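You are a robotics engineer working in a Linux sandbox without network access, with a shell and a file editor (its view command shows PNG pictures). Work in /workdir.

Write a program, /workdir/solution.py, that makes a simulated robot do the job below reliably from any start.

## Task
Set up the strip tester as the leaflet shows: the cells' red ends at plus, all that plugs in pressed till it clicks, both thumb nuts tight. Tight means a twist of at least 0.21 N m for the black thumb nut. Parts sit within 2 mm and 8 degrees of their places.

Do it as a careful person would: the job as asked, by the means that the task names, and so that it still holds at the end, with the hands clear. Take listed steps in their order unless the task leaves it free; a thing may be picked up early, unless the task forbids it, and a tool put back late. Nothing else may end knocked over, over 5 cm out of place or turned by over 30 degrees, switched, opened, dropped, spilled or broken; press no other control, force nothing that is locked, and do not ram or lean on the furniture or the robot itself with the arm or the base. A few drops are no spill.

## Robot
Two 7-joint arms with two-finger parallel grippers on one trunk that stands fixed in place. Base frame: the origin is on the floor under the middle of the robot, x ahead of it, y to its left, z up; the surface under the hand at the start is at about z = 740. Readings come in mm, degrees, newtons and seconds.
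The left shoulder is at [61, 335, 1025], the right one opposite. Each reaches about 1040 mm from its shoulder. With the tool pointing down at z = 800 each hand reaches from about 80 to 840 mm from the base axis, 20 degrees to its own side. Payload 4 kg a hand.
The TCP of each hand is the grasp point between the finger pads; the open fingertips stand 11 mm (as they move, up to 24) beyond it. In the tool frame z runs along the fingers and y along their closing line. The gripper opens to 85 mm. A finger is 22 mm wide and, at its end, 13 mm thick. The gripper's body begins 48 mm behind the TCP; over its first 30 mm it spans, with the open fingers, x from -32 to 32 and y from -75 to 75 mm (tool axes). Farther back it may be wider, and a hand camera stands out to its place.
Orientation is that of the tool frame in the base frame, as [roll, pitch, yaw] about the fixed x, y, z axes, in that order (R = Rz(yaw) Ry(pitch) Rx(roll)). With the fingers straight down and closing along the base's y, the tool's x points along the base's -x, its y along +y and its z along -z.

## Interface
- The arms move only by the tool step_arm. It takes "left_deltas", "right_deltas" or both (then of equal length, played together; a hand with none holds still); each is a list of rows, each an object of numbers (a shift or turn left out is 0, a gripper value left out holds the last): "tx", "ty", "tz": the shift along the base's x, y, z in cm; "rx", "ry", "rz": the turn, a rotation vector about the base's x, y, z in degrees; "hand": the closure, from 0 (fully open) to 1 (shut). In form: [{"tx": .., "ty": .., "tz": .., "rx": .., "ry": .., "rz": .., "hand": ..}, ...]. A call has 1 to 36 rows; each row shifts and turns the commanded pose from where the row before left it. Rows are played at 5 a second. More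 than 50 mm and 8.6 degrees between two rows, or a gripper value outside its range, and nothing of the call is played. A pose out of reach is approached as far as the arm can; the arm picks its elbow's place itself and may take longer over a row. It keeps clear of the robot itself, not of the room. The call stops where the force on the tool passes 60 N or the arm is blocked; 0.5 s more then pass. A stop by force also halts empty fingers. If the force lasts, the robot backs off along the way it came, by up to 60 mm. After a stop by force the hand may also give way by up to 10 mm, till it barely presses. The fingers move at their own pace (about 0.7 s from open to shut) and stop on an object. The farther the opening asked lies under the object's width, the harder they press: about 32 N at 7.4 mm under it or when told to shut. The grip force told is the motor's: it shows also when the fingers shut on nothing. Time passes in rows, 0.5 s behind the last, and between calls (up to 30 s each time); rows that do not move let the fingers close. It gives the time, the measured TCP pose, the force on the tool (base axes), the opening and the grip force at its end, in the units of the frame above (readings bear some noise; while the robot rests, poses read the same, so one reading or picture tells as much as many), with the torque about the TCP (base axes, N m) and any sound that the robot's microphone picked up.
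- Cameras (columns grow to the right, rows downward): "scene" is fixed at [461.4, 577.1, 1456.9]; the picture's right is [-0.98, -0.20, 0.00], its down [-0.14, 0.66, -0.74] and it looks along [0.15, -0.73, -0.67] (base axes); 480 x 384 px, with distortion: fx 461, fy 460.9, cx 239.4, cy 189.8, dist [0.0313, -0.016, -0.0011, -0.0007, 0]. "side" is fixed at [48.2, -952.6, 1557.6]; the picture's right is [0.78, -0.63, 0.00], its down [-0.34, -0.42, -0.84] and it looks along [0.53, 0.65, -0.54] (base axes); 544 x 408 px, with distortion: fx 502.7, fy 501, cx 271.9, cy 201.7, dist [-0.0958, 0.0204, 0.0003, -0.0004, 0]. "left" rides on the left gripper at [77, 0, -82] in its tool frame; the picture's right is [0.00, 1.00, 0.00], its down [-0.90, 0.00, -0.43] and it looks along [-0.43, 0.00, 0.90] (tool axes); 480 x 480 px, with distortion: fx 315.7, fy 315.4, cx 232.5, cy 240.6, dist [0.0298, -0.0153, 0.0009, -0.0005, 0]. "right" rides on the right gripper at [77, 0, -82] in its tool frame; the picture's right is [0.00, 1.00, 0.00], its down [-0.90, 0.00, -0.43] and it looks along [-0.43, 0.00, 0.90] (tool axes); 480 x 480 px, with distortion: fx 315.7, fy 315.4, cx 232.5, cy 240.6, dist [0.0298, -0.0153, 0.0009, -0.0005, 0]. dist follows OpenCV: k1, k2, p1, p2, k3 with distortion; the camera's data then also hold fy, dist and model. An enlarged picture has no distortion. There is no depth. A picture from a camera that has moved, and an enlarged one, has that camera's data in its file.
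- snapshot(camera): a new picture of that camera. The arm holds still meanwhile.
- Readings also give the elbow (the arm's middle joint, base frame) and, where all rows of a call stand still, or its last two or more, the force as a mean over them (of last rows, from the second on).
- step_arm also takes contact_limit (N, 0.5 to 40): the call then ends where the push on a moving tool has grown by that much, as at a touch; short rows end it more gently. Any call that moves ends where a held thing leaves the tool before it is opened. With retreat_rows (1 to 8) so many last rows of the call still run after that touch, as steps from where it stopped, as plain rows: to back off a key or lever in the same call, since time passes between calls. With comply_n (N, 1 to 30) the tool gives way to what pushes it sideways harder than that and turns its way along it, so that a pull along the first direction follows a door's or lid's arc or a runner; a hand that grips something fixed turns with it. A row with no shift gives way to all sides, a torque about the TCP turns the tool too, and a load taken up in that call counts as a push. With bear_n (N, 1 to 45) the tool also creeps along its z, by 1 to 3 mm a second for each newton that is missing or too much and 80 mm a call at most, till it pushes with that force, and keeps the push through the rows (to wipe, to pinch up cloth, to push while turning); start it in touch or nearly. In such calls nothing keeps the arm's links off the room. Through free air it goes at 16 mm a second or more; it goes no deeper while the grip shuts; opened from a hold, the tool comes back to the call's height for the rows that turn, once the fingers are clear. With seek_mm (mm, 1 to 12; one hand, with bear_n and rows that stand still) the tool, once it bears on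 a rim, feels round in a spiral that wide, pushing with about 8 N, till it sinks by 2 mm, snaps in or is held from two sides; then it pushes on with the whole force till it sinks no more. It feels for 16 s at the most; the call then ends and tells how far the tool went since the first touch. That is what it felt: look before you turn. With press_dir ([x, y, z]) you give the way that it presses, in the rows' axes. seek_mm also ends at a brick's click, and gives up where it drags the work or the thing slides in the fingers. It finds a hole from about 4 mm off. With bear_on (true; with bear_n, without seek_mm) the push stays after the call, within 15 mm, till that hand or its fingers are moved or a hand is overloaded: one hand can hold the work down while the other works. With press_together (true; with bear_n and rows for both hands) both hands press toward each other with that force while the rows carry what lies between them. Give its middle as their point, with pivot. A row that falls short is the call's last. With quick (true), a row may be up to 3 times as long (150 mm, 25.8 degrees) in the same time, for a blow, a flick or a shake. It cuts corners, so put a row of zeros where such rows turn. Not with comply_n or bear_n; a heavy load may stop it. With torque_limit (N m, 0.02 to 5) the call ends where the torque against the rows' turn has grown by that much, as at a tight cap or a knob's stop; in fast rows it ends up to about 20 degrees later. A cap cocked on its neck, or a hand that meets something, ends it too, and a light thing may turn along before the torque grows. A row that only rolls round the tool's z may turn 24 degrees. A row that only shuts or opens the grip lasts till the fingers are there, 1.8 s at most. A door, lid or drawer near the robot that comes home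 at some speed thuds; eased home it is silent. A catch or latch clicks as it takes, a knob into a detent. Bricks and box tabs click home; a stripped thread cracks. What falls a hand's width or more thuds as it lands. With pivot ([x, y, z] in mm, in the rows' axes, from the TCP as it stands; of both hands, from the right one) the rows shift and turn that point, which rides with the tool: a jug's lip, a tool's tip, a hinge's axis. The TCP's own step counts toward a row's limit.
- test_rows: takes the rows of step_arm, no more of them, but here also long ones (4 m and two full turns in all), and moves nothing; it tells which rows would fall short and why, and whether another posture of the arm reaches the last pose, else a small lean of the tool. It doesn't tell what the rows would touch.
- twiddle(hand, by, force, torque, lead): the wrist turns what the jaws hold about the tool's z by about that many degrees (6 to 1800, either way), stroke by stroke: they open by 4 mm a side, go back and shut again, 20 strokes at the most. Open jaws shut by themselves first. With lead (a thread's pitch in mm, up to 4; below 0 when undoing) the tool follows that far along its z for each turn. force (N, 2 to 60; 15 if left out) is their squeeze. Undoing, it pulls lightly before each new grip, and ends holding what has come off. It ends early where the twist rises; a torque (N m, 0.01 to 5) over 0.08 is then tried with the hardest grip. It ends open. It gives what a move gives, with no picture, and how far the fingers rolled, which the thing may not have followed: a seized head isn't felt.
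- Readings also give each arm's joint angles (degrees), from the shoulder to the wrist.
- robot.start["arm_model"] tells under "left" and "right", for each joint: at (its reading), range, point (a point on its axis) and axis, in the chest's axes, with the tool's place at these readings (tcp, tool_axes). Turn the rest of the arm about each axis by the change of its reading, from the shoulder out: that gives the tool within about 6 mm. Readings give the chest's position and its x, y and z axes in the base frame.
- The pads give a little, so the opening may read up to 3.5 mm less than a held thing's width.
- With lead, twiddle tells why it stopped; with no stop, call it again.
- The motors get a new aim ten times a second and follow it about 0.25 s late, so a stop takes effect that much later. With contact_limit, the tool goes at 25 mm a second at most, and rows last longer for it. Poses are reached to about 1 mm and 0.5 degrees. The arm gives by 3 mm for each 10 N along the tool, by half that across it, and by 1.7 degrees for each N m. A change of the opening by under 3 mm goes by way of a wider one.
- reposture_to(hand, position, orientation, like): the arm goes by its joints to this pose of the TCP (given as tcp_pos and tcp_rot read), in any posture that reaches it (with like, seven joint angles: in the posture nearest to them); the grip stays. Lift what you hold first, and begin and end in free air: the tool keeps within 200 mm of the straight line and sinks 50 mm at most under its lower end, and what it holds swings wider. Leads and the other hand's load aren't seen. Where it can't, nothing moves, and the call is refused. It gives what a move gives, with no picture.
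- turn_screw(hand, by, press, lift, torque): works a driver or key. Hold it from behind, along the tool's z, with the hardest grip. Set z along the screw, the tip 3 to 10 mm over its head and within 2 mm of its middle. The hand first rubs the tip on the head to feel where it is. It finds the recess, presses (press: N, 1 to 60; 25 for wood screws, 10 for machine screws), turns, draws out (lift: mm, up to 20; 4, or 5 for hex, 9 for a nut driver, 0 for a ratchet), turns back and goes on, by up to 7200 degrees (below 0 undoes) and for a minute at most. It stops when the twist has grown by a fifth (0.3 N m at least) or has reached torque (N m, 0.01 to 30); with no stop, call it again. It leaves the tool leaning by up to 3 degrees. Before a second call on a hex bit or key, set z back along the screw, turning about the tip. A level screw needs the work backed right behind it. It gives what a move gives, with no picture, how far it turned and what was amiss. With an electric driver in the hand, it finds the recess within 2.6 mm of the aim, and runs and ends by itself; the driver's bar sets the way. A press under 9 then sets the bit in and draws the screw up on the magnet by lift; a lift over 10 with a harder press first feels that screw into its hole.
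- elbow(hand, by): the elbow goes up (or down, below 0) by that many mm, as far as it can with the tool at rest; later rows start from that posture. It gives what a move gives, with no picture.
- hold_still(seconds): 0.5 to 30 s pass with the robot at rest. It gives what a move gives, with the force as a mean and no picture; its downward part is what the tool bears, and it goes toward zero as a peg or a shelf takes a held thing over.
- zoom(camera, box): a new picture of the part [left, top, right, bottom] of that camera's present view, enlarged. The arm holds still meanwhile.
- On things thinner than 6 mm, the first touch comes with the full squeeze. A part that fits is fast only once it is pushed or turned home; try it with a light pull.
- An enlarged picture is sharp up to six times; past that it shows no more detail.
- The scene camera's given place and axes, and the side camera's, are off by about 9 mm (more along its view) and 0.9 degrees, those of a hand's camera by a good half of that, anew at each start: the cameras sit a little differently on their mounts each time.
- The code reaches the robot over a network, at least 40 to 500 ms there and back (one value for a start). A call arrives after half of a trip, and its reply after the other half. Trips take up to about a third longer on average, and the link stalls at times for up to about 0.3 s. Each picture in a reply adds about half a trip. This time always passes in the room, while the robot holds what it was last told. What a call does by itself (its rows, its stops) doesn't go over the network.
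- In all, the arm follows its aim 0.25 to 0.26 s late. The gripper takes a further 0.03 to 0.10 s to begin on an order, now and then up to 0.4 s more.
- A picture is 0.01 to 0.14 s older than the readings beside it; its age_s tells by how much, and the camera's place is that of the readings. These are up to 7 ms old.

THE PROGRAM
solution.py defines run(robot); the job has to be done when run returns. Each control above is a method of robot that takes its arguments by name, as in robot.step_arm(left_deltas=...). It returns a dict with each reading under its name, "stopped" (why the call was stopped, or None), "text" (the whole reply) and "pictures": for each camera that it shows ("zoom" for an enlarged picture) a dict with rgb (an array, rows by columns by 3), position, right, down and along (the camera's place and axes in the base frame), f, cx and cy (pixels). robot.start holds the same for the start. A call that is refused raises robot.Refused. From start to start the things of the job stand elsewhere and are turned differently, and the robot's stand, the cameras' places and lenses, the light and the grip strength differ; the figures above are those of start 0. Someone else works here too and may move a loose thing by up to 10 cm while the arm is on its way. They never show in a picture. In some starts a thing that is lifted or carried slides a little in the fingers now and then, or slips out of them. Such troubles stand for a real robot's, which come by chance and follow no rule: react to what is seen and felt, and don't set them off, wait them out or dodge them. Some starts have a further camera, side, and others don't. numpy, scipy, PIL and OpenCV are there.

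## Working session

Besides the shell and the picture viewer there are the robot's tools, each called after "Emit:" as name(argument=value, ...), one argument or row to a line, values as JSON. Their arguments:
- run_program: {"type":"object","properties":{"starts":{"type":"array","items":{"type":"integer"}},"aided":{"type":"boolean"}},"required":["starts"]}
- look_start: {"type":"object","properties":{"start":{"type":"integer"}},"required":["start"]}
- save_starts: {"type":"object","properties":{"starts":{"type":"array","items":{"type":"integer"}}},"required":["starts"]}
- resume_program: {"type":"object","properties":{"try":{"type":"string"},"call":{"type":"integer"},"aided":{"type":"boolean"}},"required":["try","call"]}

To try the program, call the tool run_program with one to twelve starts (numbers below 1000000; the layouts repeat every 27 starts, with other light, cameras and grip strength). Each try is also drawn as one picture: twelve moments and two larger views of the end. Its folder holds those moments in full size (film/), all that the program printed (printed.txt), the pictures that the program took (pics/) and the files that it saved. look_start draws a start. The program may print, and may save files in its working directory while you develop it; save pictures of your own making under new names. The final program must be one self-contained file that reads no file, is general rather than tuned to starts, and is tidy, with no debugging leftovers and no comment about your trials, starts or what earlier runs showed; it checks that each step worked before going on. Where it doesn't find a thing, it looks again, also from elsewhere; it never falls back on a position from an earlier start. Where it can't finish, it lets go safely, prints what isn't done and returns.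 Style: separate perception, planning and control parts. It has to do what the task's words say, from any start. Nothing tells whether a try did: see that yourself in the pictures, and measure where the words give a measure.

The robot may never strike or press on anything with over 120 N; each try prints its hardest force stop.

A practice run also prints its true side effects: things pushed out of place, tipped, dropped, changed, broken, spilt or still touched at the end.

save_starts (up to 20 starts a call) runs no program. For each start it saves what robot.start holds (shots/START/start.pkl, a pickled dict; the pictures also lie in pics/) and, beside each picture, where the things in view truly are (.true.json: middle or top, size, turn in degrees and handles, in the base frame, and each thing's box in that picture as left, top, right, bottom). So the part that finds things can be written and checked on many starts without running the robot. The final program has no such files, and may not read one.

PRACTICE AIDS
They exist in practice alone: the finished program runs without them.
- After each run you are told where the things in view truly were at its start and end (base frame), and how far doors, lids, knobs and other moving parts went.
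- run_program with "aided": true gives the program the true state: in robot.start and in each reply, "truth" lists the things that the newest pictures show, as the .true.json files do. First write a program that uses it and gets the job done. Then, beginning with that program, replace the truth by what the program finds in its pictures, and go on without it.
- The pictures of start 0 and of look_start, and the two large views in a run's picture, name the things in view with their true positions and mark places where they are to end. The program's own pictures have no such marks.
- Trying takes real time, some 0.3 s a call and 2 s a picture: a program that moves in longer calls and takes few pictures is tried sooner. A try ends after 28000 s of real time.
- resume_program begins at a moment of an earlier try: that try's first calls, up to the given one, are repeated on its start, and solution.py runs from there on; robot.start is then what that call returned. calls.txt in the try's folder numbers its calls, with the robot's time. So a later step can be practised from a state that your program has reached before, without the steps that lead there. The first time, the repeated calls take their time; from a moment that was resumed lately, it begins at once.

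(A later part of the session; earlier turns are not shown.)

```bash
cd /workdir && cat src/p3_kit.py src/p7_bench.py src/p9_rig.py
```

```text
# ======================================================================================
# The kit: shapes of the tester and of its parts, and where the leaflet puts them
# ======================================================================================

TABLE = 740.0
DECK = TABLE + 34.0

# Places on the tester: x from its front to its back, y to the left, from the middle of the deck.
RAIL_X, ROW_X = 34.0, -44.0
SOCKETS = {"fuse": (ROW_X, -14), "relay": (ROW_X, -47), "green lamp": (ROW_X, -83), "red lamp": (ROW_X, -117)}
SLOTS = np.arange(-2.5, 3) * 21
POSTS = (-104, 104)
CELL_BAYS = (39.5, 105.5)
THREAD_PITCH = 1.25
NUT_TRAVEL = 7.5

HALF_TURNS = [(0, 0, 0), (0, 0, 180)]
ROUND = [(0, 0, angle) for angle in range(0, 360, 15)]


class Tint:
    """A range of colours: two colour differences and brightness, all relative to the tester's deck.

    printed is the share of the surface that is covered with fine print.
    """

    def __init__(self, red_green, yellow_blue, brightness, printed=0.0):
        self.printed = printed
        self.low, self.high = np.array([red_green, yellow_blue, brightness], np.float32).T

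    def likeness(self, colours):
        r, g, b = np.moveaxis(colours, -1, 0)
        light = (r + g + b) / 3
        features = ((r - g) / (light + 0.1), ((r + g) / 2 - b) / (light + 0.1), light)
        off = sum(np.maximum(np.maximum(low - f, f - high), 0) ** 2
                  for f, low, high in zip(features, self.low, self.high))
        return np.exp(-off / 0.1 ** 2)


class Pinch:
    """Two opposite faces that the fingers can hold: the axis between them and the box that they bound."""

    def __init__(self, axis, solid, slides=(-4, 0, 4)):
        self.axis, self.slides = axis, slides
        self.low, self.high = solid.corners.min(0), solid.corners.max(0)


class Kind:
    """A sort of part or fixture.

    tints pairs colour ranges with points inside it. turns are the rotations that leave it alike.
    tumbles are the ways that it may lie after a fall, perches those in which it may rest on a holder.
    lead is how far it travels in its guide on the tester, and clicks whether it snaps home there.
    """

    def __init__(self, name, shape, tints=(), turns=HALF_TURNS, pinches=(), tumbles=(), perches=(),
                 lead=0.0, clicks=False):
        self.name, self.shape, self.pinches, self.lead, self.clicks = name, shape, pinches, lead, clicks
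        self.tints = [(tint, np.array(points, float)) for tint, points in tints]
        self.turns = Pose.stack([Pose(R=turn(vector)) for vector in turns])
        main = shape.solids[0]
        self.core = np.vstack([main.centre + share * (main.corners[::len(main.corners) // 8] - main.centre) for share in (0.15, 0.5, 0.85)])
        self.body = spread_out(np.vstack([shape.corners, shape.points, self.core]), 48)
        self.gyration = np.sqrt(self.body.var(0).sum() - self.body.var(0))
        self.upright = self.resting((0, 0, 0))
        self.tumbles = [self.resting(vector) for vector in tumbles]
        self.perches = [self.resting(vector, lift) for vector, lift in perches]

    def swatches(self, eye):
        """Each tint with its points, and which of those no other solid of the part hides from an eye."""
        return [(tint, points, ~np.any([solid.hides(eye, points) & (solid.distance(points) > 0.1)
                                        for solid in self.shape.solids[:2]], axis=0)) for tint, points in self.tints]

    def resting(self, vector, lift=0.0):
        """The pose, turned so, in which its lowest point is lift over the table and its middle over the origin."""
        R = turn(vector)
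        return Pose([*-(R @ self.shape.centre)[:2], TABLE + lift - (self.shape.corners @ R[2]).min()], R)


def both_signs(*values):
    return list(itertools.product(*[(-value, value) for value in values]))


def lattice(x, y, z):
    return list(itertools.product(x, y, z))


def plug_in(name, body, plug, tint, pins=()):
    """A box on a plug."""
    x, y, _ = body.corners.max(0) - 3
    return Kind(name, Shape([body, plug, *pins]), [(tint, lattice((-x, 0, x), (-y, y), [body.centre[2]])), PLUG],
                pinches=[Pinch(0, body), Pinch(1, body)], tumbles=[(90, 0, 0), (0, 90, 0), (180, 0, 0)],
                lead=7, clicks=True)


def lamp(name, tint):
    """A dome on a plug."""
    body = lathe([(10.3, 7), (10.3, 17), (9.8, 20.1), (8.3, 22.9), (6.1, 25.1), (3.2, 26.5), (0.9, 27)], sides=24)
    return Kind(name, Shape([body, cylinder(7, (0, 7), sides=16)], creases=False),
                [(tint, lattice((-4, 4), (-4, 4), (12, 19))), PLUG], ROUND, [Pinch(1, box(0.1, 20, (7, 19)), (-6, 0, 6))],
                [(90, 0, 0)], lead=7, clicks=True)


def wheel(name, radius, bore, height, tint, points, lead):
    """A cylinder with a bore, alike from both ends."""
    marks = circle(bore, height / 2) + circle(bore, -height / 2, facing=-1)
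    flips = [turn_vector(turn(vector) @ turn([180, 0, 0])) for vector in ROUND]
    return Kind(name, Shape([cylinder(radius, (-height / 2, height / 2))], marks), [(tint, points)], ROUND + flips,
                [Pinch(1, box(0.1, 2 * radius, height), (-8, 0, 8))], [(90, 0, 0)], lead=lead)


WHITE = Tint((-0.08, 0.08), (-0.08, 0.12), (0.7, 2))
PLUG = (Tint((-0.3, 0.2), (-0.4, 0.2), (0, 0.55)), lattice((-4, 4), (-1, 1), [2.5]))

BLOCK = plug_in("probe block", box(30, 18, (7, 20)), box(21, 12, (0, 7)), Tint((0.25, 0.8), (0.15, 0.65), (0.2, 0.75)),
                [cylinder(1.25, (20, 25), at, 6) for at in both_signs(5.5, 4.5)])
RELAY = plug_in("relay", box(27.6, 19.8, (7.5, 36.8)), box(20, 14, (0, 7.5)), Tint((-0.7, -0.16), (-1.3, -0.42), (0.2, 0.8)))
FUSE = plug_in("fuse", box(23.6, 11.8, (7.5, 24.5)), box(17, 7, (0, 7.5)), Tint((0.05, 0.5), (0.55, 1.5), (0.3, 1.1)))
GREEN_LAMP = lamp("green lamp", Tint((-1.5, -0.55), (0, 0.6), (0.2, 0.8)))
RED_LAMP = lamp("red lamp", Tint((0.8, 2.2), (0.3, 1.2), (0.2, 0.8)))
NUT = wheel("thumb nut", 13.8, 4.2, 15, Tint((-0.15, 0.15), (-0.15, 0.15), (0, 0.42)),
            lattice((-6, 6), (-6, 6), [0]), lead=8.5)
SLEEVE = wheel("spacer sleeve", 8.6, 5, 33, Tint((-0.3, 0.1), (-0.35, 0.15), (0.2, 1.5)),
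               lattice((-4.5, 4.5), (-4.5, 4.5), [15]), lead=57)
STOP = Kind("end stop",
            Shape([box((-5, 14), 48, (0, 32)), *[box((-14, -5), y, (0, 32)) for y in ((-24, -17.5), (17.5, 24))]],
                  [edge for y in (-12, 12) for edge in circle(3.7, 32, (4.5, y)) + circle(3.7, 0, (4.5, y), -1)]),
            [(WHITE, lattice((0, 9), (-20, -4, 4, 20), [30]))], [(0, 0, 0)],
            [Pinch(1, box(28, 48, (0, 32))), Pinch(0, box((-5, 14), 12, (0, 32)), [0])],
            [(0, 90, 0), (0, -90, 0), (90, 0, 0), (-90, 0, 0), (180, 0, 0)], lead=9)
STRIP = Kind("sample strip",
             Shape([box(125, 34, (3.8, 5.4)), box(124, 28, (0, 3.8))],
                   [edge for x in SLOTS for edge in oblong(5.4, 6, 5.4, (x + 1, -3.9)) + oblong(3.2, 8, 5.4, (x - 8.3, -3.4))]
                   + [edge for x in SLOTS[1:] - 10.5 for edge in outline([(x, -15, 5.4), (x, 15, 5.4)])]),
             [(Tint((-0.12, 0.03), (-0.2, 0.03), (0.55, 1.3), 0.2), lattice(SLOTS, (3, 9), [5.4])),
              (Tint((-0.2, 0.2), (-0.2, 0.2), (0, 0.55)), lattice(SLOTS + 1, [-3.9], [5.4]))], [(0, 0, 0)],
             [Pinch(1, box(124, 34, (0, 5.6)), range(-50, 51, 10))],
             perches=[((0, 0, 0), 12), ((0, 0, 0), 5), ((0, 9, 0), 0), ((0, -9, 0), 0), ((18, 0, 0), 0), ((-18, 0, 0), 0)],
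             lead=6)
PLATE = Kind("press plate", Shape([box(238, 48, (0, 8))], [edge for x in POSTS for edge in circle(5, 8, (x, 0))]),
             [(Tint((-0.3, 0), (-0.3, 0.03), (0.5, 1.4)), lattice((-90, -45, 0, 45, 90), (-15, 15), [4]))],
             pinches=[Pinch(1, box(238, 48, (0, 8)), range(-60, 61, 15))],
             perches=[((0, 0, 0), 12), ((0, 4, 0), 0), ((26, 0, 0), 0)], lead=24)
CELL = Kind("cell", Shape([Solid(cylinder(7, (-25, 25), sides=24).corners[:, ::-1])]),
            [(Tint((-1.2, -0.35), (-0.6, -0.1), (0.2, 0.9)), lattice((-20, -10, 0, 7), (-2, 2), [0])),
             (Tint((0.6, 2.2), (0.2, 1.2), (0.2, 0.9)), lattice((17, 21), (-2, 2), [0]))],
            [(angle, 0, 0) for angle in range(0, 360, 15)], [Pinch(1, box(50, 14, 0.1), (-8, 0, 8))],
            perches=[((0, 0, 0), 4)], lead=11, clicks=True)

HOLDERS = [
    Kind("cell holder",
         Shape([box(90, 68, (0, 4)), *[box(4, 6, (4, 12), at[:2]) for at in lattice((-34.5, -15.5, 15.5, 34.5), (-20, 20), [0])]],
               creases=False), [(WHITE, lattice((-40, 0, 40), (-30, 30), [4]))]),
    Kind("strip holder", Shape([box(40, 144, (0, 4)), box(12, 124, (4, 12))], creases=False),
         [(WHITE, lattice((-15, 15), (-68, 68), [4]))]),
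    Kind("plate holder", Shape([box(32, 180, (0, 4)), *[box(30, 10, (4, 12), (0, y)) for y in (-60, 60)]], creases=False),
         [(Tint((-0.25, 0.08), (-0.25, 0.12), (0.6, 2)), lattice([0], (-75, -30, 30, 75), [4]))])]

# How the flat parts rest on their holders, where leaning fingers have room to take them.
SEATS = {(STRIP, HOLDERS[1]): [Pose([0, 0, 12], about_z(heading)) for heading in (90, -90)],
         (PLATE, HOLDERS[2]): [Pose([0, 0, 12], about_z(90))]}

TESTER_MARKS = Shape([box(148, 276, (-34, 0)), box(30.7, 125.8, (0, 8), (RAIL_X, 0)),
                      box(24.4, 14.5, (0, 8), SOCKETS["fuse"]), box(28.5, 22.5, (0, 8), SOCKETS["relay"]),
                      cylinder(11.9, (0, 8), SOCKETS["green lamp"]), cylinder(11.9, (0, 8), SOCKETS["red lamp"]),
                      *[box(21.8, 2.5, (0, 15.5), (ROW_X, y - 29.1)) for y in CELL_BAYS]], creases=False)
TESTER = Kind("tester", Shape([*TESTER_MARKS.solids,
                               *[box(24, 22, (-34, -28), (0, y)) for y in (-149, 149)],
                               *[cylinder(4, (0, 57), (RAIL_X, y), 12) for y in POSTS],
                               *[cylinder(3, (0, 9), (RAIL_X + x, y), 8) for x, y in both_signs(12, 74.5)],
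                               *[box(22, 60, (0, 3), (ROW_X, y)) for y in CELL_BAYS],
                               *[box(22, 2.5, (0, 15.5), (ROW_X, y + 28)) for y in CELL_BAYS],
                               *[box(4, 6, (0, 14), (ROW_X + x, bay + y)) for bay in CELL_BAYS for x, y in both_signs(8.5, 19)]],
                              spacing=6, creases=False))


def place(x, y, z, heading=0):
    return Pose([x, y, z], about_z(heading))


# The leaflet's steps in their order; each lists kinds and their places on the tester.
LEAFLET = [[(BLOCK, place(RAIL_X, y, 1)) for y in SLOTS],
           [(STOP, place(RAIL_X, 70 * side, 0, 90 * side)) for side in (-1, 1)],
           [(STRIP, place(RAIL_X, 0, 26, -90))],
           [(SLEEVE, place(RAIL_X, y, 16.5)) for y in POSTS],
           [(PLATE, place(RAIL_X, 0, 33, 90))],
           [(NUT, place(RAIL_X, y, 56)) for y in POSTS],
           [(CELL, place(ROW_X, y, 10, -90)) for y in CELL_BAYS],
           [(kind, place(*SOCKETS[kind.name], 1)) for kind in (FUSE, RELAY)],
           [(kind, place(*SOCKETS[kind.name], 1)) for kind in (GREEN_LAMP, RED_LAMP)]]
SEARCH_MIDDLE, SEARCH_HALF = (-30, 0, 0), (320, 480)


def stereo_points(a, b, nearest=110.0, focal=260.0, size=520):
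    """Points in space that two views, taken side by side, both show."""
    base = b.pose.p - a.pose.p
    down = unit(np.cross(a.pose.R[:, 2] + b.pose.R[:, 2], base))
    axes = np.c_[unit(base), down, np.cross(unit(base), down)]
    span = 16 * int(focal * np.linalg.norm(base) / nearest / 16 + 1)
    u, v = np.meshgrid(np.arange(size + span, dtype=np.float32), np.arange(size, dtype=np.float32))
    rays = np.dstack([(u - size / 2 - span) / focal, (v - size / 2) / focal, np.ones_like(u)]) @ axes.T
    images, masks, greys = [], [], []
    for view in (a, b):
        pixels = view.project(view.pose.p + rays)
        images.append(view.sample(view.rgb, pixels))
        masks.append(cv2.erode(view.sample(view.clear, pixels, cv2.INTER_NEAREST), np.ones((7, 7))))
        greys.append(cv2.GaussianBlur(images[-1].mean(2, dtype=np.float32), (0, 0), 0.8))
    matcher = cv2.StereoSGBM_create(0, span, 3, 216, 864, 1, 31, 12, 60, 2, cv2.STEREO_SGBM_MODE_HH4)
    shift = matcher.compute(*images).astype(np.float32) / 16
    one, other = greys[0], cv2.remap(greys[1], u - shift, v, cv2.INTER_LINEAR)

    def covariance(p, q):
        return cv2.blur(p * q, (9, 7)) - cv2.blur(p, (9, 7)) * cv2.blur(q, (9, 7))

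    alike = covariance(one, other) / np.sqrt((covariance(one, one) + 4) * (covariance(other, other) + 4))
    shared = masks[0] & cv2.remap(masks[1], u - shift, v, cv2.INTER_NEAREST)
    sure = (shift > 5) & (shared > 0) & (alike > 0.85) & (np.abs(cv2.Sobel(one, -1, 1, 0)) > 24)
    return a.pose.p + rays[sure] * focal * np.linalg.norm(base) / shift[sure, None]


class Bench:
    """What is known to be on the table: the tester, fixtures, loose and fitted parts, and other clutter."""

    LOW, SIZE = np.array([-340, -620]), (760, 1240)

    def __init__(self, tester):
        self.tester = Part(TESTER, tester)
        self.fixtures, self.loose, self.fitted = [], [], []
        self.corner = np.round(tester.p[:2]).astype(int) + self.LOW
        self.clutter = np.zeros(self.SIZE, np.float32)
        self.extent = self.tester.corners[:, :2]

    @property
    def fixed(self):
        return [self.tester, *self.fixtures, *self.fitted]

    @property
    def solid(self):
        """The things whose shapes are known well."""
        return [self.tester, *self.fitted, *self.loose]

    @property
    def missing(self):
        """How many parts of each kind are neither fitted nor known to lie about."""
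        wanted = collections.Counter(kind for step in LEAFLET for kind, _ in step)
        return wanted - collections.Counter(part.kind for part in self.fitted + self.loose)

    @property
    def strays(self):
        """The loose parts that lie on the tester."""
        return [part for part in self.loose if (np.abs(self.tester.pose.local(part.pose.apply(part.kind.core)) - [0, 0, 60])
                                                < [72, 136, 60]).all(1).any()]

    def cells(self, points):
        index = np.rint(points[..., :2] - self.corner).astype(np.int32)
        return np.clip(index[..., 0], 0, self.SIZE[0] - 1), np.clip(index[..., 1], 0, self.SIZE[1] - 1)

    def heights(self, things):
        """Map of the things' tops, one cell to a square millimetre."""
        heights = np.zeros(self.SIZE, np.float32)
        for thing in things:
            points = thing.tops
            np.maximum.at(heights, self.cells(points), points[:, 2])
        return heights

    def ground(self):
        """A function that gives the height of what a falling part would land on under some points."""
        heights = np.maximum(self.heights(self.fixed + self.loose), np.where(self.clutter > TABLE + 50, self.clutter, TABLE))
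        return lambda points: heights[self.cells(points)]

    def map_clutter(self, points):
        """Enter as obstacles the points that stand on the table in clusters and belong to no known thing."""
        points = points[(points[:, 2] > TABLE + 10) & (np.abs(points[:, :2] - self.corner - np.array(self.SIZE) / 2)
                                                       < np.array(self.SIZE) / 2).all(1)]
        points = points[cKDTree(points).query(points, 14)[0][:, -1] < 6]
        known = grown(self.heights(self.fixed + self.loose), 12)
        points = points[known[self.cells(points)] == 0]
        np.maximum.at(self.clutter, self.cells(points), points[:, 2])
        self.clutter = grown(self.clutter, 3)
        _, label, statistics, _ = cv2.connectedComponentsWithStats((self.clutter > 0).astype(np.uint8))
        self.clutter[statistics[label, cv2.CC_STAT_AREA] < 190] = 0
        self.clutter = cv2.erode(self.clutter, np.ones((5, 5)))
        # What stands tall behind the tester is taken to go on rising where the cameras lose sight of it.
        back = self.clutter[self.cells(self.tester.corners)[0].max():]
        rise = 2.0 * np.arange(len(back))[:, None]
        ramp = np.maximum.accumulate(np.where(back > TABLE + 50, back - rise, -np.inf)) + rise
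        ramp = cv2.morphologyEx(np.maximum(ramp, 0).astype(np.float32), cv2.MORPH_CLOSE, np.ones((1, 41)))
        np.maximum(back, np.minimum(ramp - 15, TABLE + 320), out=back)
        unseen = np.abs(np.arange(self.SIZE[1]) + self.LOW[1]) > SEARCH_HALF[1]
        self.clutter[:, unseen] = np.maximum(self.clutter[:, unseen], TABLE + 130)

    def loosen(self, point):
        """Note that a plugged part near a point has come unlatched. The strip has to come off blocks that need a press."""
        for part in self.fitted:
            part.slack |= part.kind.clicks and np.linalg.norm(part.centre - point) < 60
        if any(part.kind is BLOCK and part.slack for part in self.fitted) and all(part.kind is not PLATE for part in self.fitted):
            self.loose += [part for part in self.fitted if part.kind is STRIP]
            self.fitted = [part for part in self.fitted if part.kind is not STRIP]

    def add_loose(self, parts):
        """Enter parts that were found, and take them out of the clutter."""
        self.loose += parts
        self.clutter[(grown(self.heights(parts), 12) > 0) & (self.clutter < TABLE + 50)] = 0
        self.extent = np.vstack([self.extent, *[part.centre[:2] for part in parts]])


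def grown(heights, radius, start=0):
    """A height map with everything on it widened by a radius; start is the radius that it has been widened by."""
    for step in range(start, radius):
        heights = cv2.dilate(heights, cv2.getStructuringElement(cv2.MORPH_RECT if step % 5 in (0, 3) else cv2.MORPH_CROSS, (3, 3)))
    return heights
# ======================================================================================
# Control: motions and pictures
# ======================================================================================

class Trouble(Exception):
    """Something that keeps the job from going on."""


class Lost(Exception):
    """The part that was held has left the fingers."""


def closure(opening):
    return float(np.clip(1 - opening / FULL_OPENING, 0, 1))


class Rig:
    """Sends motions to the robot, takes pictures, and keeps the readings and the sounds heard."""

    def __init__(self, robot):
        self.robot = robot
        self.arms = [Arm(name, robot.start) for name in ("left", "right")]
        self.sounds = []

    def call(self, control, **arguments):
        reply = getattr(self.robot, control)(**arguments)
        for arm in self.arms:
            arm.read(reply)
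        for line in reply["text"].splitlines():
            if line.startswith("heard:"):
                self.sounds += [sound.strip() for sound in line[6:].split(",")]
        return reply

    def heard(self, sound):
        """Whether that sound came since it was last asked for."""
        came = sound in self.sounds
        self.sounds = [other for other in self.sounds if other != sound]
        return came

    def follow(self, arm, steps, opening=None, **options):
        """Play one row for each step: a pose to go to, or an opening to wait for. Gives why it was stopped, or None.

        opening is one that the fingers take on the way.
        """
        rows, aim = [], arm.aim
        for step in steps:
            if isinstance(step, Pose):
                change = [*(step.p - aim.p) / 10, *turn_vector(step.R @ aim.R.T)]
                rows.append(dict(zip(("tx", "ty", "tz", "rx", "ry", "rz"), map(float, change))))
                aim = step
            else:
                rows.append({"hand": closure(step)})
        if opening is not None:
            rows[0]["hand"] = closure(opening)
        for first in range(0, len(rows), 36):
            stopped = self.call("step_arm", **{f"{arm.name}_deltas": rows[first:first + 36]}, **options)["stopped"]
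            if stopped:
                break
        arm.settle(None if stopped or "bear_n" in options else aim)
        return stopped

    def glide(self, arm, goal, opening=None):
        """Move straight to a goal, high over the table."""
        if self.follow(arm, in_rows(arm.legs([goal])[0]) + [arm.drawn_in(goal)], opening):
            raise Trouble(f"the {arm.name} arm was stopped on its way")

    def slide(self, arm, goal, stride, **options):
        """Move a short way along a straight line, by so many millimetres a row."""
        return self.follow(arm, [arm.drawn_in(pose) for pose in in_rows([arm.aim, goal], stride, 4)], **options)

    def seek(self, arm, force, width):
        """Feel round for a hole below what the hand holds, and push it in."""
        self.follow(arm, [arm.aim] * 3, bear_n=force, seek_mm=width, press_dir=[0, 0, -1])

    def release(self, arm, opening, way):
        """Ease off, open the fingers, and shift the tool by way."""
        eased = arm.aim.shifted(arm.give * (np.linalg.norm(arm.force) > 3))
        self.follow(arm, [eased, opening, *map(arm.drawn_in, in_rows([eased, eased.shifted(way)], 10))])

    def still_holds(self, arm, held):
        """Whether the fingers hold a part as they did. Raises Lost where they are empty."""
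        if abs(arm.opening - held.width) > 3.5:
            self.follow(arm, [0, 0])
        if arm.opening < 2.5:
            raise Lost
        return abs(arm.opening - held.width) <= 3.5

    def untangle(self, arm, always=False):
        """From high over the near side of the table, bring the arm home in its usual posture, unless it's there."""
        usual = arm.pose.gap(arm.home)[0] < 30 and arm.swivel < 28 and arm.joints[1] > 5 and not arm.twisted
        if arm.pose.p[2] > TABLE + 220 and arm.pose.p[0] < arm.home.p[0] + 180 and (always or not usual):
            angles = Rotation.from_matrix(arm.home.R).as_euler("xyz", degrees=True)
            with contextlib.suppress(self.robot.Refused):
                self.call("reposture_to", hand=arm.name, position=arm.home.p.tolist(), orientation=angles.tolist(),
                          like=arm.HOME_JOINTS)
            arm.settle(None)

    def picture(self, arm, centre=None, radius=None):
        """A picture by a hand's camera: the whole view, or enlarged to a radius about a point."""
        corner, size = np.zeros(2), PICTURE_SIZE
        if radius:
            seen = (arm.pose @ arm.camera).local(centre)
            size = int(np.clip(2 * arm.focal * radius / max(seen[2], 1.0), 80, PICTURE_SIZE))
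            corner = np.clip(seen[:2] / max(seen[2], 1.0) * arm.focal + arm.principal - size / 2, 0, PICTURE_SIZE - size)
        left, top = map(int, corner)
        return View(self.robot.zoom(camera=arm.name, box=[left, top, left + size, top + size])["pictures"]["zoom"], arm)

    def room_views(self):
        """New pictures by all the cameras."""
        return [View(self.robot.snapshot(camera=name)["pictures"][name]) for name in self.robot.start["pictures"]]
```

```bash
cd /workdir && cat src/p8_plan.py src/p8b_route.py
```

```text
# ======================================================================================
# Planning: grasps, routes and viewpoints
# ======================================================================================

BLOCKED = 60.0
REGRASP = 5.0
STEEPEST_LEAN = 63.0
STROKE_STEP = 8


class Relief:
    """The heights of everything on the bench, for telling how much room the hand has."""

    RADII = np.array([0, 1, 2, 3, 5, 7, 10, 14, 20, 30])

    def __init__(self, bench, without=None, sleeved=()):
        """without is a thing to leave out; so are the posts inside the sleeved poses."""
        self.bench = bench
        things = [thing for thing in bench.fixed + bench.loose if thing is not without]
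        heights = np.maximum(bench.heights(things), bench.clutter)
        for pose in sleeved:
            cv2.circle(heights, tuple(map(int, bench.cells(pose.p)[::-1])), 7, DECK, -1)
        fragile = grown(bench.heights([thing for thing in bench.fitted if thing.kind.clicks and thing is not without]), 1)
        self.layers = [np.maximum(heights, fragile) + 0.3]
        for inner, outer in zip(self.RADII[:-2], self.RADII[1:-1]):
            self.layers.append(grown(self.layers[-1], outer, inner) + np.float32(0.7 * (outer - inner)))

    def crowding(self, tools, points, pads):
        """The cost of each tool pose for how near it brings the hand to the table and to things."""
        costs = [np.zeros(0)]
        for first in range(0, len(tools.p), 400):
            world = tools[first:first + 400].apply(points[None])
            height, cells = world[..., 2], self.bench.cells(world)
            pose, point = np.nonzero(height < self.layers[-1][cells])
            near = cells[0][pose, point], cells[1][pose, point]
            room = self.RADII[sum(height[pose, point] >= layer[near] for layer in self.layers)]
            each = np.interp(room - pads[point], [-9, -4, 0, 1, 2, 3, 5, 7, 10, 14], [45, 22, 9, 6, 3, 1.6, 0.7, 0.35, 0.15, 0])
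            each[room == 0] = BLOCKED
            cost = 0.004 * np.bincount(pose, each, len(world))
            worst = np.zeros(len(world))
            np.maximum.at(worst, pose, each)
            over_table = (height - 0.4 * pads).min(1) - TABLE
            costs.append(cost + worst + np.interp(over_table, [0.5, 0.9, 1.5, 2.5, 4], [9 * BLOCKED, 4, 1.2, 0.4, 0]))
        return np.concatenate(costs)

    def shortfall(self, tools, points, margin=20):
        """How far tool poses must rise for the points that ride with them to pass everything by a margin."""
        world = tools.apply(points[None] if tools.p.ndim > 1 else points)
        layer = self.layers[np.searchsorted(self.RADII, margin)]
        return (np.maximum(layer[self.bench.cells(world)], TABLE + 0.7 * margin) - world[..., 2]).max(-1)


class Grasps:
    """Ways to hold a part: tool poses in the part's frame, with the widths held and costs for a poor hold."""

    def __init__(self, poses, widths, costs):
        self.poses, self.widths, self.costs = poses, np.asarray(widths, float), np.asarray(costs, float)

    def __getitem__(self, index):
        return Grasps(self.poses[index], self.widths[index], self.costs[index])


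def pinch_grasps(kind, pinch):
    """The grasps on one pair of faces, without those that the part's symmetry repeats."""
    middle, half = (pinch.low + pinch.high) / 2, (pinch.high - pinch.low) / 2
    closing, along = np.eye(3)[pinch.axis], np.eye(3)[1 - pinch.axis]
    width, length, height = 2 * half @ closing, half @ along, half[2]
    face = np.array([middle + u * along + v * UP for u in np.linspace(-length, length, int(1.5 * length) + 1)
                     for v in np.linspace(-height, height, int(1.5 * height) + 1)])
    turned, poses = [], []
    for angle, sign in itertools.product(np.radians(np.arange(0, 360, 10)), (1, -1)):
        inward = np.sin(angle) * along - np.cos(angle) * UP
        R = np.c_[np.cross(sign * closing, inward), sign * closing, inward]
        if any(np.abs(alike - R).max((1, 2)).min() < 1e-3 for alike in turned):
            continue
        turned.append(kind.turns.R @ R)
        depth = height * abs(np.cos(angle)) + min(length, PAD_HALF_WIDTH + 2) * abs(np.sin(angle))
        for slide in pinch.slides:
            past = (slide - np.clip(slide, -length, length)) * np.sin(angle)
            poses += [Pose(middle + slide * along + (tip - past - fingertip(width)) * inward, R)
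                      for tip in np.linspace(-0.5 * depth, depth + 6, 11)]
    poses = Pose.stack(poses)
    on_pad = poses.inverse().apply(face[None])
    short = fingertip(width) - on_pad[..., 2]
    touch = np.clip(np.minimum(np.minimum(short, 34 - short), PAD_HALF_WIDTH - np.abs(on_pad[..., 0])) / 3, 0, 1) + 1e-9
    centre = touch @ face / touch.sum(1, keepdims=True)
    hold = np.minimum(touch.sum(1) / (0.75 * touch.sum(1).max()), 1)
    lopsided = np.abs((centre - kind.shape.centre) @ along) / (5 + 0.45 * length)
    points, pads = hand_points(round(width + 2))
    near = np.flatnonzero(points[:, 2] > -95)[::3]
    usable = hold > 0.18
    room = kind.shape.distance(poses[usable].apply(points[None, near])) - 0.5 * pads[near]
    usable[usable] = room.min(1) > 0
    return Grasps(poses, np.full(len(hold), width), 4 * (1 - hold) ** 3 + lopsided ** 2)[usable]


@functools.lru_cache(maxsize=None)
def grasps_of(kind):
    sets = [pinch_grasps(kind, pinch) for pinch in kind.pinches]
    poses = Pose(np.vstack([grasps.poses.p for grasps in sets]), np.vstack([grasps.poses.R for grasps in sets]))
    return Grasps(poses, np.concatenate([grasps.widths for grasps in sets]), np.concatenate([grasps.costs for grasps in sets]))


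def with_crowding(base, tools, widths, relief, keeps):
    """Costs of tool poses that hold these widths, with their crowding added.

    The hand is checked ever more finely, and each time only so many poses are kept in each column.
    """
    costs = base.copy()
    for stride, kept in zip((23, 5, 1), keeps):
        for width in np.unique(widths):
            chosen = np.isfinite(costs) & (widths == width)
            points, pads = hand_points(round(width + 6), round(width))
            costs[chosen] = base[chosen] + relief.crowding(tools[chosen], points[::stride], pads[::stride])
        costs[(costs > base + 2 * BLOCKED) | (costs.argsort(0).argsort(0) >= kept)] = np.inf
    return costs


def stances(arm, kind, pose, grasps, relief, fitting=False, rough=False):
    """For each grasp, the cost and tool pose of the arm's best way to hold a part that has this pose.

    fitting is true where the pose is the part's place on the tester. rough checks fewer points of the hand.
    """
    tools = (pose @ kind.turns)[:, None] @ grasps.poses[None]
    costs = np.full(tools.p.shape[:2], np.inf)
    index = np.nonzero(tools.R[..., 2, 2] < -np.cos(np.radians(STEEPEST_LEAN)))
    if len(index[0]):
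        rise, centre = kind.lead + 4 if fitting else 10, pose.apply(kind.shape.centre)
        pivot = np.r_[centre[:2], pose.apply(kind.shape.corners)[:, 2].min()] if fitting else centre
        raised, tipped = arm.eased(tools[index].raised(rise), pivot + rise * UP)
        tool = raised.raised(-rise)
        cost = (arm.strain(raised) + np.where(tipped < (9 if fitting else 12), (tipped / (2 if fitting else 3)) ** 2, np.inf)
                + (angle_between(tool.R[..., 2], -UP) / 45) ** 2 + np.abs(arm.posture(tool)[2] - arm.joints[6]) / 700)
        tools.p[index], tools.R[index], costs[index] = tool.p, tool.R, cost
        costs = with_crowding(costs, tools, grasps.widths, relief, (8, 2) if rough else (12, 3, 1))
    best = costs.argmin(0), np.arange(costs.shape[1])
    return costs[best], tools[best]


class Move:
    """One carry: the arm, the part, the tool pose and width to take it with, and where it goes.

    Without a goal the part is only fetched to some free spot, however it comes to sit in the fingers.
    """

    def __init__(self, cost, arm, part, pick, width, goal=None, fitting=False):
        self.cost, self.arm, self.part, self.pick, self.width = cost, arm, part, pick, width
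        self.goal, self.fitting = goal, fitting


def cheapest(moves):
    return min((move for move in moves if move and np.isfinite(move.cost)), key=lambda move: move.cost, default=None)


def direct_move(bench, arms, parts, goals, busy, fitting=True):
    """The cheapest move that takes one of the parts straight to one of the goals, or None. busy is the arm at work."""
    kind, moves = parts[0].kind, []
    relief = Relief(bench, parts[0] if len(parts) == 1 else None, goals * (fitting and kind is SLEEVE))
    grasps = grasps_of(kind)
    puts = {arm: np.array([stances(arm, kind, goal, grasps, relief, fitting)[0] for goal in goals]) + grasps.costs
            for arm in arms}
    for part in parts:
        relief = Relief(bench, part)
        for arm, put in puts.items():
            useful = np.flatnonzero(put.min(0) < min(put.min() + 20, 3 * BLOCKED))
            if len(useful):
                costs, picks = stances(arm, kind, part.pose, grasps[useful], relief)
                costs = costs + put[:, useful] + 0.6 * (arm is not busy)
                goal, best = np.unravel_index(costs.argmin(), costs.shape)
                moves.append(Move(costs[goal, best], arm, part, picks[best], grasps.widths[useful[best]], goals[goal], fitting))
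    return cheapest(moves)


def loose_holds(part, R):
    """The holds that a tool, turned so, can take on a part, whether or not they are on two faces.

    Gives rows of the TCP's place from the part's middle in the tool's axes, the width, and a cost for a poor hold.
    """
    shape, local = part.kind.shape, Pose(part.centre, R).inverse() @ part.pose
    corners = local.apply(shape.corners)
    xs, zs = np.arange(corners[:, 0].min() - 17, corners[:, 0].max() + 18), np.arange(corners[:, 2].min(), corners[:, 2].max() + 5)[:42]
    x, z = np.meshgrid(xs, zs, indexing="ij")
    windows = np.arange(11, len(xs) - 11, 4)[:, None] + np.arange(-11, 12)
    sides = [np.max([solid.top(Pose([0, 0, 500], turn([90 * sign, 0, 0])) @ local, x, -sign * z) for solid in shape.solids[:3]], 0)[windows] - 500
             for sign in (1, -1)]
    (high, *higher), (low, *lower) = ([np.maximum.accumulate(side[:, k:23 - k].max(1), 1)[:, 4 - k:len(zs) - k] for k in (0, 2, 4)] for side in sides)
    width = high + low
    slope, taper = width - higher[0] - lower[0], np.minimum(width - higher[1] - lower[1], 8)
    i, j = np.nonzero((width > 4) & (width < 70) & (slope < 2.2) & (np.arange(width.shape[1]) % 2 == 0))
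    touch = [(side[i] > outer[i, j, None, None] - 1) & (zs <= zs[4 + j, None, None]) for side, outer in zip(sides, (high, low))]
    one, other = (np.c_[(mask.sum(2) * xs[windows[i]]).sum(1), 0 * i, mask.sum(1) @ zs] / mask.sum((1, 2))[:, None] for mask in touch)
    lever = (one + other) / 2 @ np.cross(R[2], [0, 1, 0]) / (10 + 0.4 * shape.radius)
    cost = slope[i, j] ** 2 + taper[i, j] / 4 + 2 * lever ** 2 + 5 * ((one - other) ** 2).sum(1) / width[i, j] ** 2
    return np.c_[xs[windows[i, 11]], (high - low)[i, j] / 2, zs[4 + j] - fingertip(width[i, j]), width[i, j], cost]


def fetching_move(bench, arms, part, busy):
    """The cheapest way to get hold of a part anyhow, so as to fetch it out of a tight place; or None."""
    longest = part.pose.R[:, np.ptp(part.kind.body, axis=0).argmax()]
    turns = about_z(np.degrees(np.arctan2(longest[1], longest[0]))) @ attitudes(15, (15, 30, 45, 58))
    holds = [loose_holds(part, R) for R in turns]
    R, holds = np.repeat(turns, list(map(len, holds)), 0), np.vstack(holds)
    tools, widths = Pose(part.centre, R) @ Pose(holds[:, :3]), 2 * np.ceil(holds[:, 3] / 2)
    relief, moves = Relief(bench, part), []
    for arm in arms:
        costs = holds[:, 4] + arm.strain(tools.raised(10)) + (angle_between(R[:, :, 2], -UP) / 45) ** 2 + 0.6 * (arm is not busy)
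        costs = with_crowding(costs, tools, widths, relief, (3000, 300, 1))
        moves.append(Move(costs.min() + 3 * REGRASP, arm, part, tools[costs.argmin()], widths[costs.argmin()]))
    return cheapest(moves)


def rest_poses(bench, part, rests):
    """Poses in which a part could be put down: the given ones, turned all round, on the roomiest spots among the things."""
    kind, things = part.kind, [thing for thing in bench.fixed + bench.loose if thing is not part]
    free = np.maximum(bench.heights(things), bench.clutter) == 0
    within = np.zeros(bench.SIZE, np.uint8)
    cv2.fillConvexPoly(within, cv2.convexHull(np.stack(bench.cells(bench.extent)[::-1], 1)), 1)
    room = np.minimum(cv2.distanceTransform(free.astype(np.uint8), cv2.DIST_L2, 3),
                      cv2.distanceTransform(within, cv2.DIST_L2, 3) * 2 + 15 * within)
    spots = 5 * np.argwhere(room[::5, ::5] > 12) + bench.corner
    poses, alike = [], []
    for rest, heading in itertools.product(rests, range(0, 360, 30)):
        pose = Pose(R=about_z(heading)) @ rest
        if len(spots) and not any(np.abs(R - pose.R).max((1, 2)).min() < 1e-3 for R in alike):
            alike.append(pose.R @ kind.turns.R)
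            space = room[bench.cells(spots[:, None] + pose.apply(kind.body)[:, :2])].min(1)
            merit = np.minimum(space, 40) - 0.04 * np.linalg.norm(spots - bench.tester.pose.apply([-170, 0, 0])[:2], axis=1)
            merit[space < 6] = -np.inf
            for _ in range(3):
                if np.isfinite(merit.max()):
                    poses.append(pose.shifted([*spots[merit.argmax()], 0]))
                    merit[np.linalg.norm(spots - spots[merit.argmax()], axis=1) < 110] = -np.inf
    return poses


def seat_poses(bench, part):
    """Poses in which a part could be put back on its holder, if no other part is in the way there."""
    poses = [holder.pose @ seat for holder in bench.fixtures for seat in SEATS.get((part.kind, holder.kind), [])]
    taken = grown(bench.heights([other for other in bench.loose if other is not part]), 3) > TABLE + 10
    return [pose for pose in poses if not taken[bench.cells(Part(part.kind, pose).tops)].any()]


def spare_stance(bench, arm, held):
    """The best tool pose for putting down what the hand holds, in the attitude that it has; or None."""
    relief, part = Relief(bench), Part(held.kind, arm.pose @ held.pose)
    tips = arm.pose.apply(hand_points(round(arm.opening))[0])[:, 2].min()
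    rest = held.kind.resting(turn_vector(part.pose.R), max(part.corners[:, 2].min() - tips + 3, 0))
    tools = [pose @ held.pose.inverse() for pose in rest_poses(bench, part, [rest])]
    tools += [tool.swung(about_z(angle), tool.apply(held.centre)) for tool in tools for angle in (90, 180, 270)
              if angle == 180 or held.kind.shape.radius < 30]
    if not tools:
        return None
    tools = Pose.stack(tools)
    costs = arm.strain(tools.raised(20)) + relief.crowding(tools, *bulk([arm.opening, arm.opening + 12]))
    costs += np.linalg.norm(tools.p - arm.pose.p, axis=1) / 200 + np.linalg.norm(tools.R - arm.pose.R, axis=(1, 2)) / 2
    return tools[costs.argmin()] if costs.min() < BLOCKED else None


def staged_move(bench, arms, part, goals, busy):
    """The first move of the cheapest way to a goal on which the part is put down and taken anew, or None."""
    kind, relief = part.kind, Relief(bench, part, goals * (part.kind is SLEEVE))
    tumbled = (part.pose @ kind.turns).tilt.min() > 45
    rests = rest_poses(bench, part, [kind.upright] + kind.tumbles * int(tumbled)) + seat_poses(bench, part)
    if not rests:
        return None
    grasps = grasps_of(kind)[::2]

    def holds(pose, **options):
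        return np.concatenate([stances(arm, kind, pose, grasps, relief, **options)[0] + grasps.costs / 2 for arm in arms])

    between = np.array([holds(rest, rough=True) for rest in rests])
    onward = (between + np.min([holds(goal, fitting=True) for goal in goals], axis=0)).min(1) + REGRASP
    onward = np.minimum(onward, (between + (between + onward[:, None]).min(0)).min(1) + REGRASP)
    costs, moves = (between + holds(part.pose)).min(1) + onward, []
    for index in np.argsort(costs)[:2]:
        move = np.isfinite(costs[index]) and direct_move(bench, arms, [part], [rests[index]], busy, False)
        if move:
            move.cost += onward[index]
            moves.append(move)
    return cheapest(moves)


def cramped(bench, arms, part):
    """Whether there is no good way to take a part by two of its faces where it lies."""
    grasps, relief = grasps_of(part.kind), Relief(bench, part)
    return min((stances(arm, part.kind, part.pose, grasps, relief)[0] + grasps.costs).min() for arm in arms) > 6


def best_move(bench, arms, parts, goals, busy, direct=True):
    """The next move toward getting one of the parts to one of the goals, or None. Unless direct, it ends on the table."""
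    move = direct_move(bench, arms, parts, goals, busy) if direct else None
    if not move or move.cost > 10:
        move = cheapest([move, *[staged_move(bench, arms, part, goals, busy) for part in parts[:2]]])
    if not move or move.cost > 3 * REGRASP:
        move = cheapest([move, *[fetching_move(bench, arms, part, busy) for part in parts[:2] if cramped(bench, arms, part)]])
    return move
def open_places(bench):
    """For each step of the leaflet, the kinds and poses of the places that are still empty."""
    places = [[(kind, bench.tester.pose @ pose) for kind, pose in step] for step in LEAFLET]
    return [[(kind, pose) for kind, pose in step if not any(part.kind is kind and part.sits_at(pose, 9, 9) for part in bench.fitted)]
            for step in places]


def next_places(bench):
    """The kind to fit next by the leaflet, and the places that are open to it.

    The row of blocks grows outward from one slot, so that no block has to go between two others.
    """
    step = next(filter(None, open_places(bench)))
    kind = step[0][0]
    places = [pose for other, pose in step if other is kind]
    if kind is BLOCK:
        places = ([pose for pose in places if any(np.linalg.norm(part.pose.p - pose.p) < 25 for part in bench.fitted)]
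                  or [min(places, key=lambda pose: abs(pose.p[1]))])
    return kind, places


def way_out(tool):
    """The direction, as nearly straight up as can be, in which open fingers come off a part."""
    return unit(UP - tool.R[2, 1] * tool.R[:, 1])


def roomy_opening(relief, tool, width):
    """The opening that leaves the fingers most room on both sides, toward the part and toward its neighbours."""
    width = round(width)
    return min((width + extra for extra in (6, 9, 13, 18)), key=lambda opening: 8 / (opening - width)
               + relief.crowding(tool[None], *hand_points(opening, width))[0])


def bulk(openings, held=None):
    """Sparse points in the tool's frame on the hand, at these openings, and on what it holds; and their pads."""
    points, pads = hand_points(4 * int(max(openings) / 4 + 1), 4 * int(min(openings) / 4))
    keep = (pads > 0) & (np.arange(len(pads)) % 2 == 0) | (np.arange(len(pads)) % 5 == 0)
    cargo = held.pose.apply(held.kind.shape.points[::4]) if held else np.zeros((0, 3))
    return np.vstack([points[keep], cargo]), np.r_[pads[keep], np.zeros(len(cargo))]


def route(relief, arm, goal, points, pads):
    """Rows of poses that take the hand and its load through free air to a goal, slowly where room is short."""
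    def cost(legs):
        poses = Pose.stack([pose for leg in legs for pose in in_rows(leg, 16)])
        tight = np.clip(relief.shortfall(poses, points) / 20, 0, 2)
        flipping = np.clip(5 - arm.posture(poses)[3].min(), 0, 12)
        return (0.1 * len(tight) + 0.5 * tight.sum() + np.minimum(arm.strain(poses), 8).max() + flipping
                + relief.crowding(poses[tight > 0], points, pads + 5).sum())

    top = max(arm.aim.p[2], goal.p[2])
    detours = [[Pose([end.p[0] - pull, end.p[1], top + lift], end.R) for end in (arm.aim, goal)]
               for lift in (0, 20, 45, 80, 140) for pull in (0, 50, 110, 180)]
    rows = []
    for leg in min((arm.legs([*corners, goal]) for corners in [[], *detours]), key=cost):
        if max(leg[0].gap(leg[-1])) > 0.5 or not rows:
            tight = relief.shortfall(Pose.stack(leg), points) > 0
            for k in range(len(leg) - 1):
                rows += in_rows(leg[k:k + 2], 16, 4.2) if tight[k:k + 2].any() else in_rows(leg[k:k + 2])
            rows.append(leg[-1])
    return rows


def hover(relief, arm, tool, points):
    """A pose in free air from which the camera sees what lies between the fingers at a tool pose."""
    pose = arm.drawn_in(tool.shifted(25 * UP - 60 * tool.R[:, 2]))
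    return arm.drawn_in(pose.raised(np.clip(relief.shortfall(pose, points, 10), 0, 40)))


@functools.lru_cache(maxsize=None)
def attitudes(step, leans):
    """Tool orientations all round, step degrees apart: upright, and leaning by so much to all sides."""
    leans = [(0, 0)] + [(lean * np.cos(a), lean * np.sin(a)) for lean in leans for a in np.arange(12) * np.pi / 6]
    return np.array([tool_axes(yaw, lean) for yaw in range(-180, 180, step) for lean in leans])


def vantages(arm, target, sight, distance):
    """Tool poses from which the camera sees a target at a distance, with costs for strain and for missing a line of sight."""
    R = attitudes(20, (12, 24, 36))
    lines = R @ [-0.26, 0, 0.966]
    poses = Pose(target - distance * lines - R @ CAMERA_MOUNT.p, R)
    return poses, arm.strain(poses) + (angle_between(lines, sight) / 15) ** 2 + np.abs(arm.posture(poses)[2] - arm.joints[6]) / 120


def vantage(relief, arm, target, sight, distance):
    """The best free pose for looking at a target along a line of sight, and its cost."""
    poses, costs = vantages(arm, target, sight, distance)
    costs = costs + np.where(relief.shortfall(poses, bulk([FULL_OPENING])[0]) > -5, np.inf, 0)
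    return poses[costs.argmin()], costs.min()


def survey_stations(arm, tester):
    """Tool poses for two rows of views, three each, that cover the arm's half of the table from well above it."""
    def station(x, y, yaw, lean):
        R = tool_axes(arm.side * yaw, (lean, 0))
        return Pose(tester.apply([x, arm.side * y, 306]) - R @ CAMERA_MOUNT.p, R)

    return [station(-225, y, 25, 0) for y in (270, 160, 50)], [station(10, y, 165, 20) for y in (50, 160, 270)]


def tester_station(arm, tester):
    """The tool pose for a close view of the tester."""
    for lean in range(0, 40, 4):
        R = tool_axes(arm.side * 90, (lean, 0))
        pose = Pose(tester.apply([0, -10, 0]) - R @ (CAMERA_MOUNT.p + [-72, 0, 229]), R)
        if arm.strain(pose) < 1:
            break
    return pose


def scout_stations(arm, tester):
    """Two tool poses side by side, clear of the leaflets, that show the leaflets and what lies at their feet."""
    poses, costs = vantages(arm, tester.apply([150, arm.side * 270, 0]), [0.5, 0, -0.87], 420)
    beside = poses.shifted(50 * poses.R[:, :, 1])
    safe = (poses.p[:, 2] > TABLE + 210) & (np.maximum(poses.p[:, 0], beside.p[:, 0]) < tester.p[0] + 20)
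    best = np.where(safe, costs + arm.strain(beside), np.inf).argmin()
    return poses[best], beside[best]


def holding_stance(relief, arm, held, goal, fitting):
    """The cost and tool pose for bringing a part, as it is held, to a goal."""
    costs, tools = stances(arm, held.kind, goal, Grasps(held.pose.inverse()[None], [held.width], [0]), relief, fitting)
    return costs[0], tools[0]


def tips_at(height, lean, opening):
    """A tool pose, leaning by so many degrees, whose fingertips come down to a height over the origin."""
    R, side = tool_axes(0, (lean, 0)), PAD_HALF_WIDTH if lean >= 0 else -PAD_HALF_WIDTH
    return Pose([-side * (1 - abs(lean) / 45), 0, height] - R @ [side, 0, fingertip(opening)], R)


def ring(pose, step):
    """A pose turned clockwise about its own z, step by step, all the way round."""
    return Pose.stack([pose @ Pose(R=about_z(-angle)) for angle in range(0, 360, step)])


def pressing_stance(relief, arms, part):
    """The arm and tool pose with which shut fingertips best rest on top of a fitted part, or (None, None)."""
    top, options = Pose([*part.centre[:2], part.corners[:, 2].max()]), []
    for arm, lean in itertools.product(arms, range(-40, 41, 10)):
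        tools = ring(top, 15) @ tips_at(0, lean, 0)
        costs = arm.strain(tools.raised(15)) + relief.crowding(tools, *hand_points(0)) + (lean / 25) ** 2
        options.append((costs.min(), arm, tools[costs.argmin()]))
    cost, arm, tool = min(options, key=lambda option: option[0])
    return (arm, tool) if cost < BLOCKED else (None, None)


def nut_stroke(relief, arms, nut, busy):
    """The arm and the tool poses of the best clockwise stroke about a thumb nut's axis, or (None, None)."""
    options = []
    points, pads = hand_points(38, 28)
    for arm, lean in itertools.product(arms, (0, -12, 12, -22, 22, -32, 32, -42, 42)):
        tools = ring(nut, STROKE_STEP) @ tips_at(-4.5, lean, 28)
        costs = arm.strain(tools) + relief.crowding(tools, points[::3], pads[::3] + 2)
        for first, count in itertools.product(range(len(costs)), range(4, 32)):
            index = (first + np.arange(count)) % len(costs)
            cost = costs[index].max() + 0.3 * costs[index].mean() + 40 / count + abs(lean) / 60 + 0.3 * (arm is not busy)
            options.append((cost, arm, tools, index))
    cost, arm, tools, index = min(options, key=lambda option: option[0])
    return (arm, [tools[k] for k in index]) if cost < BLOCKED else (None, None)
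```

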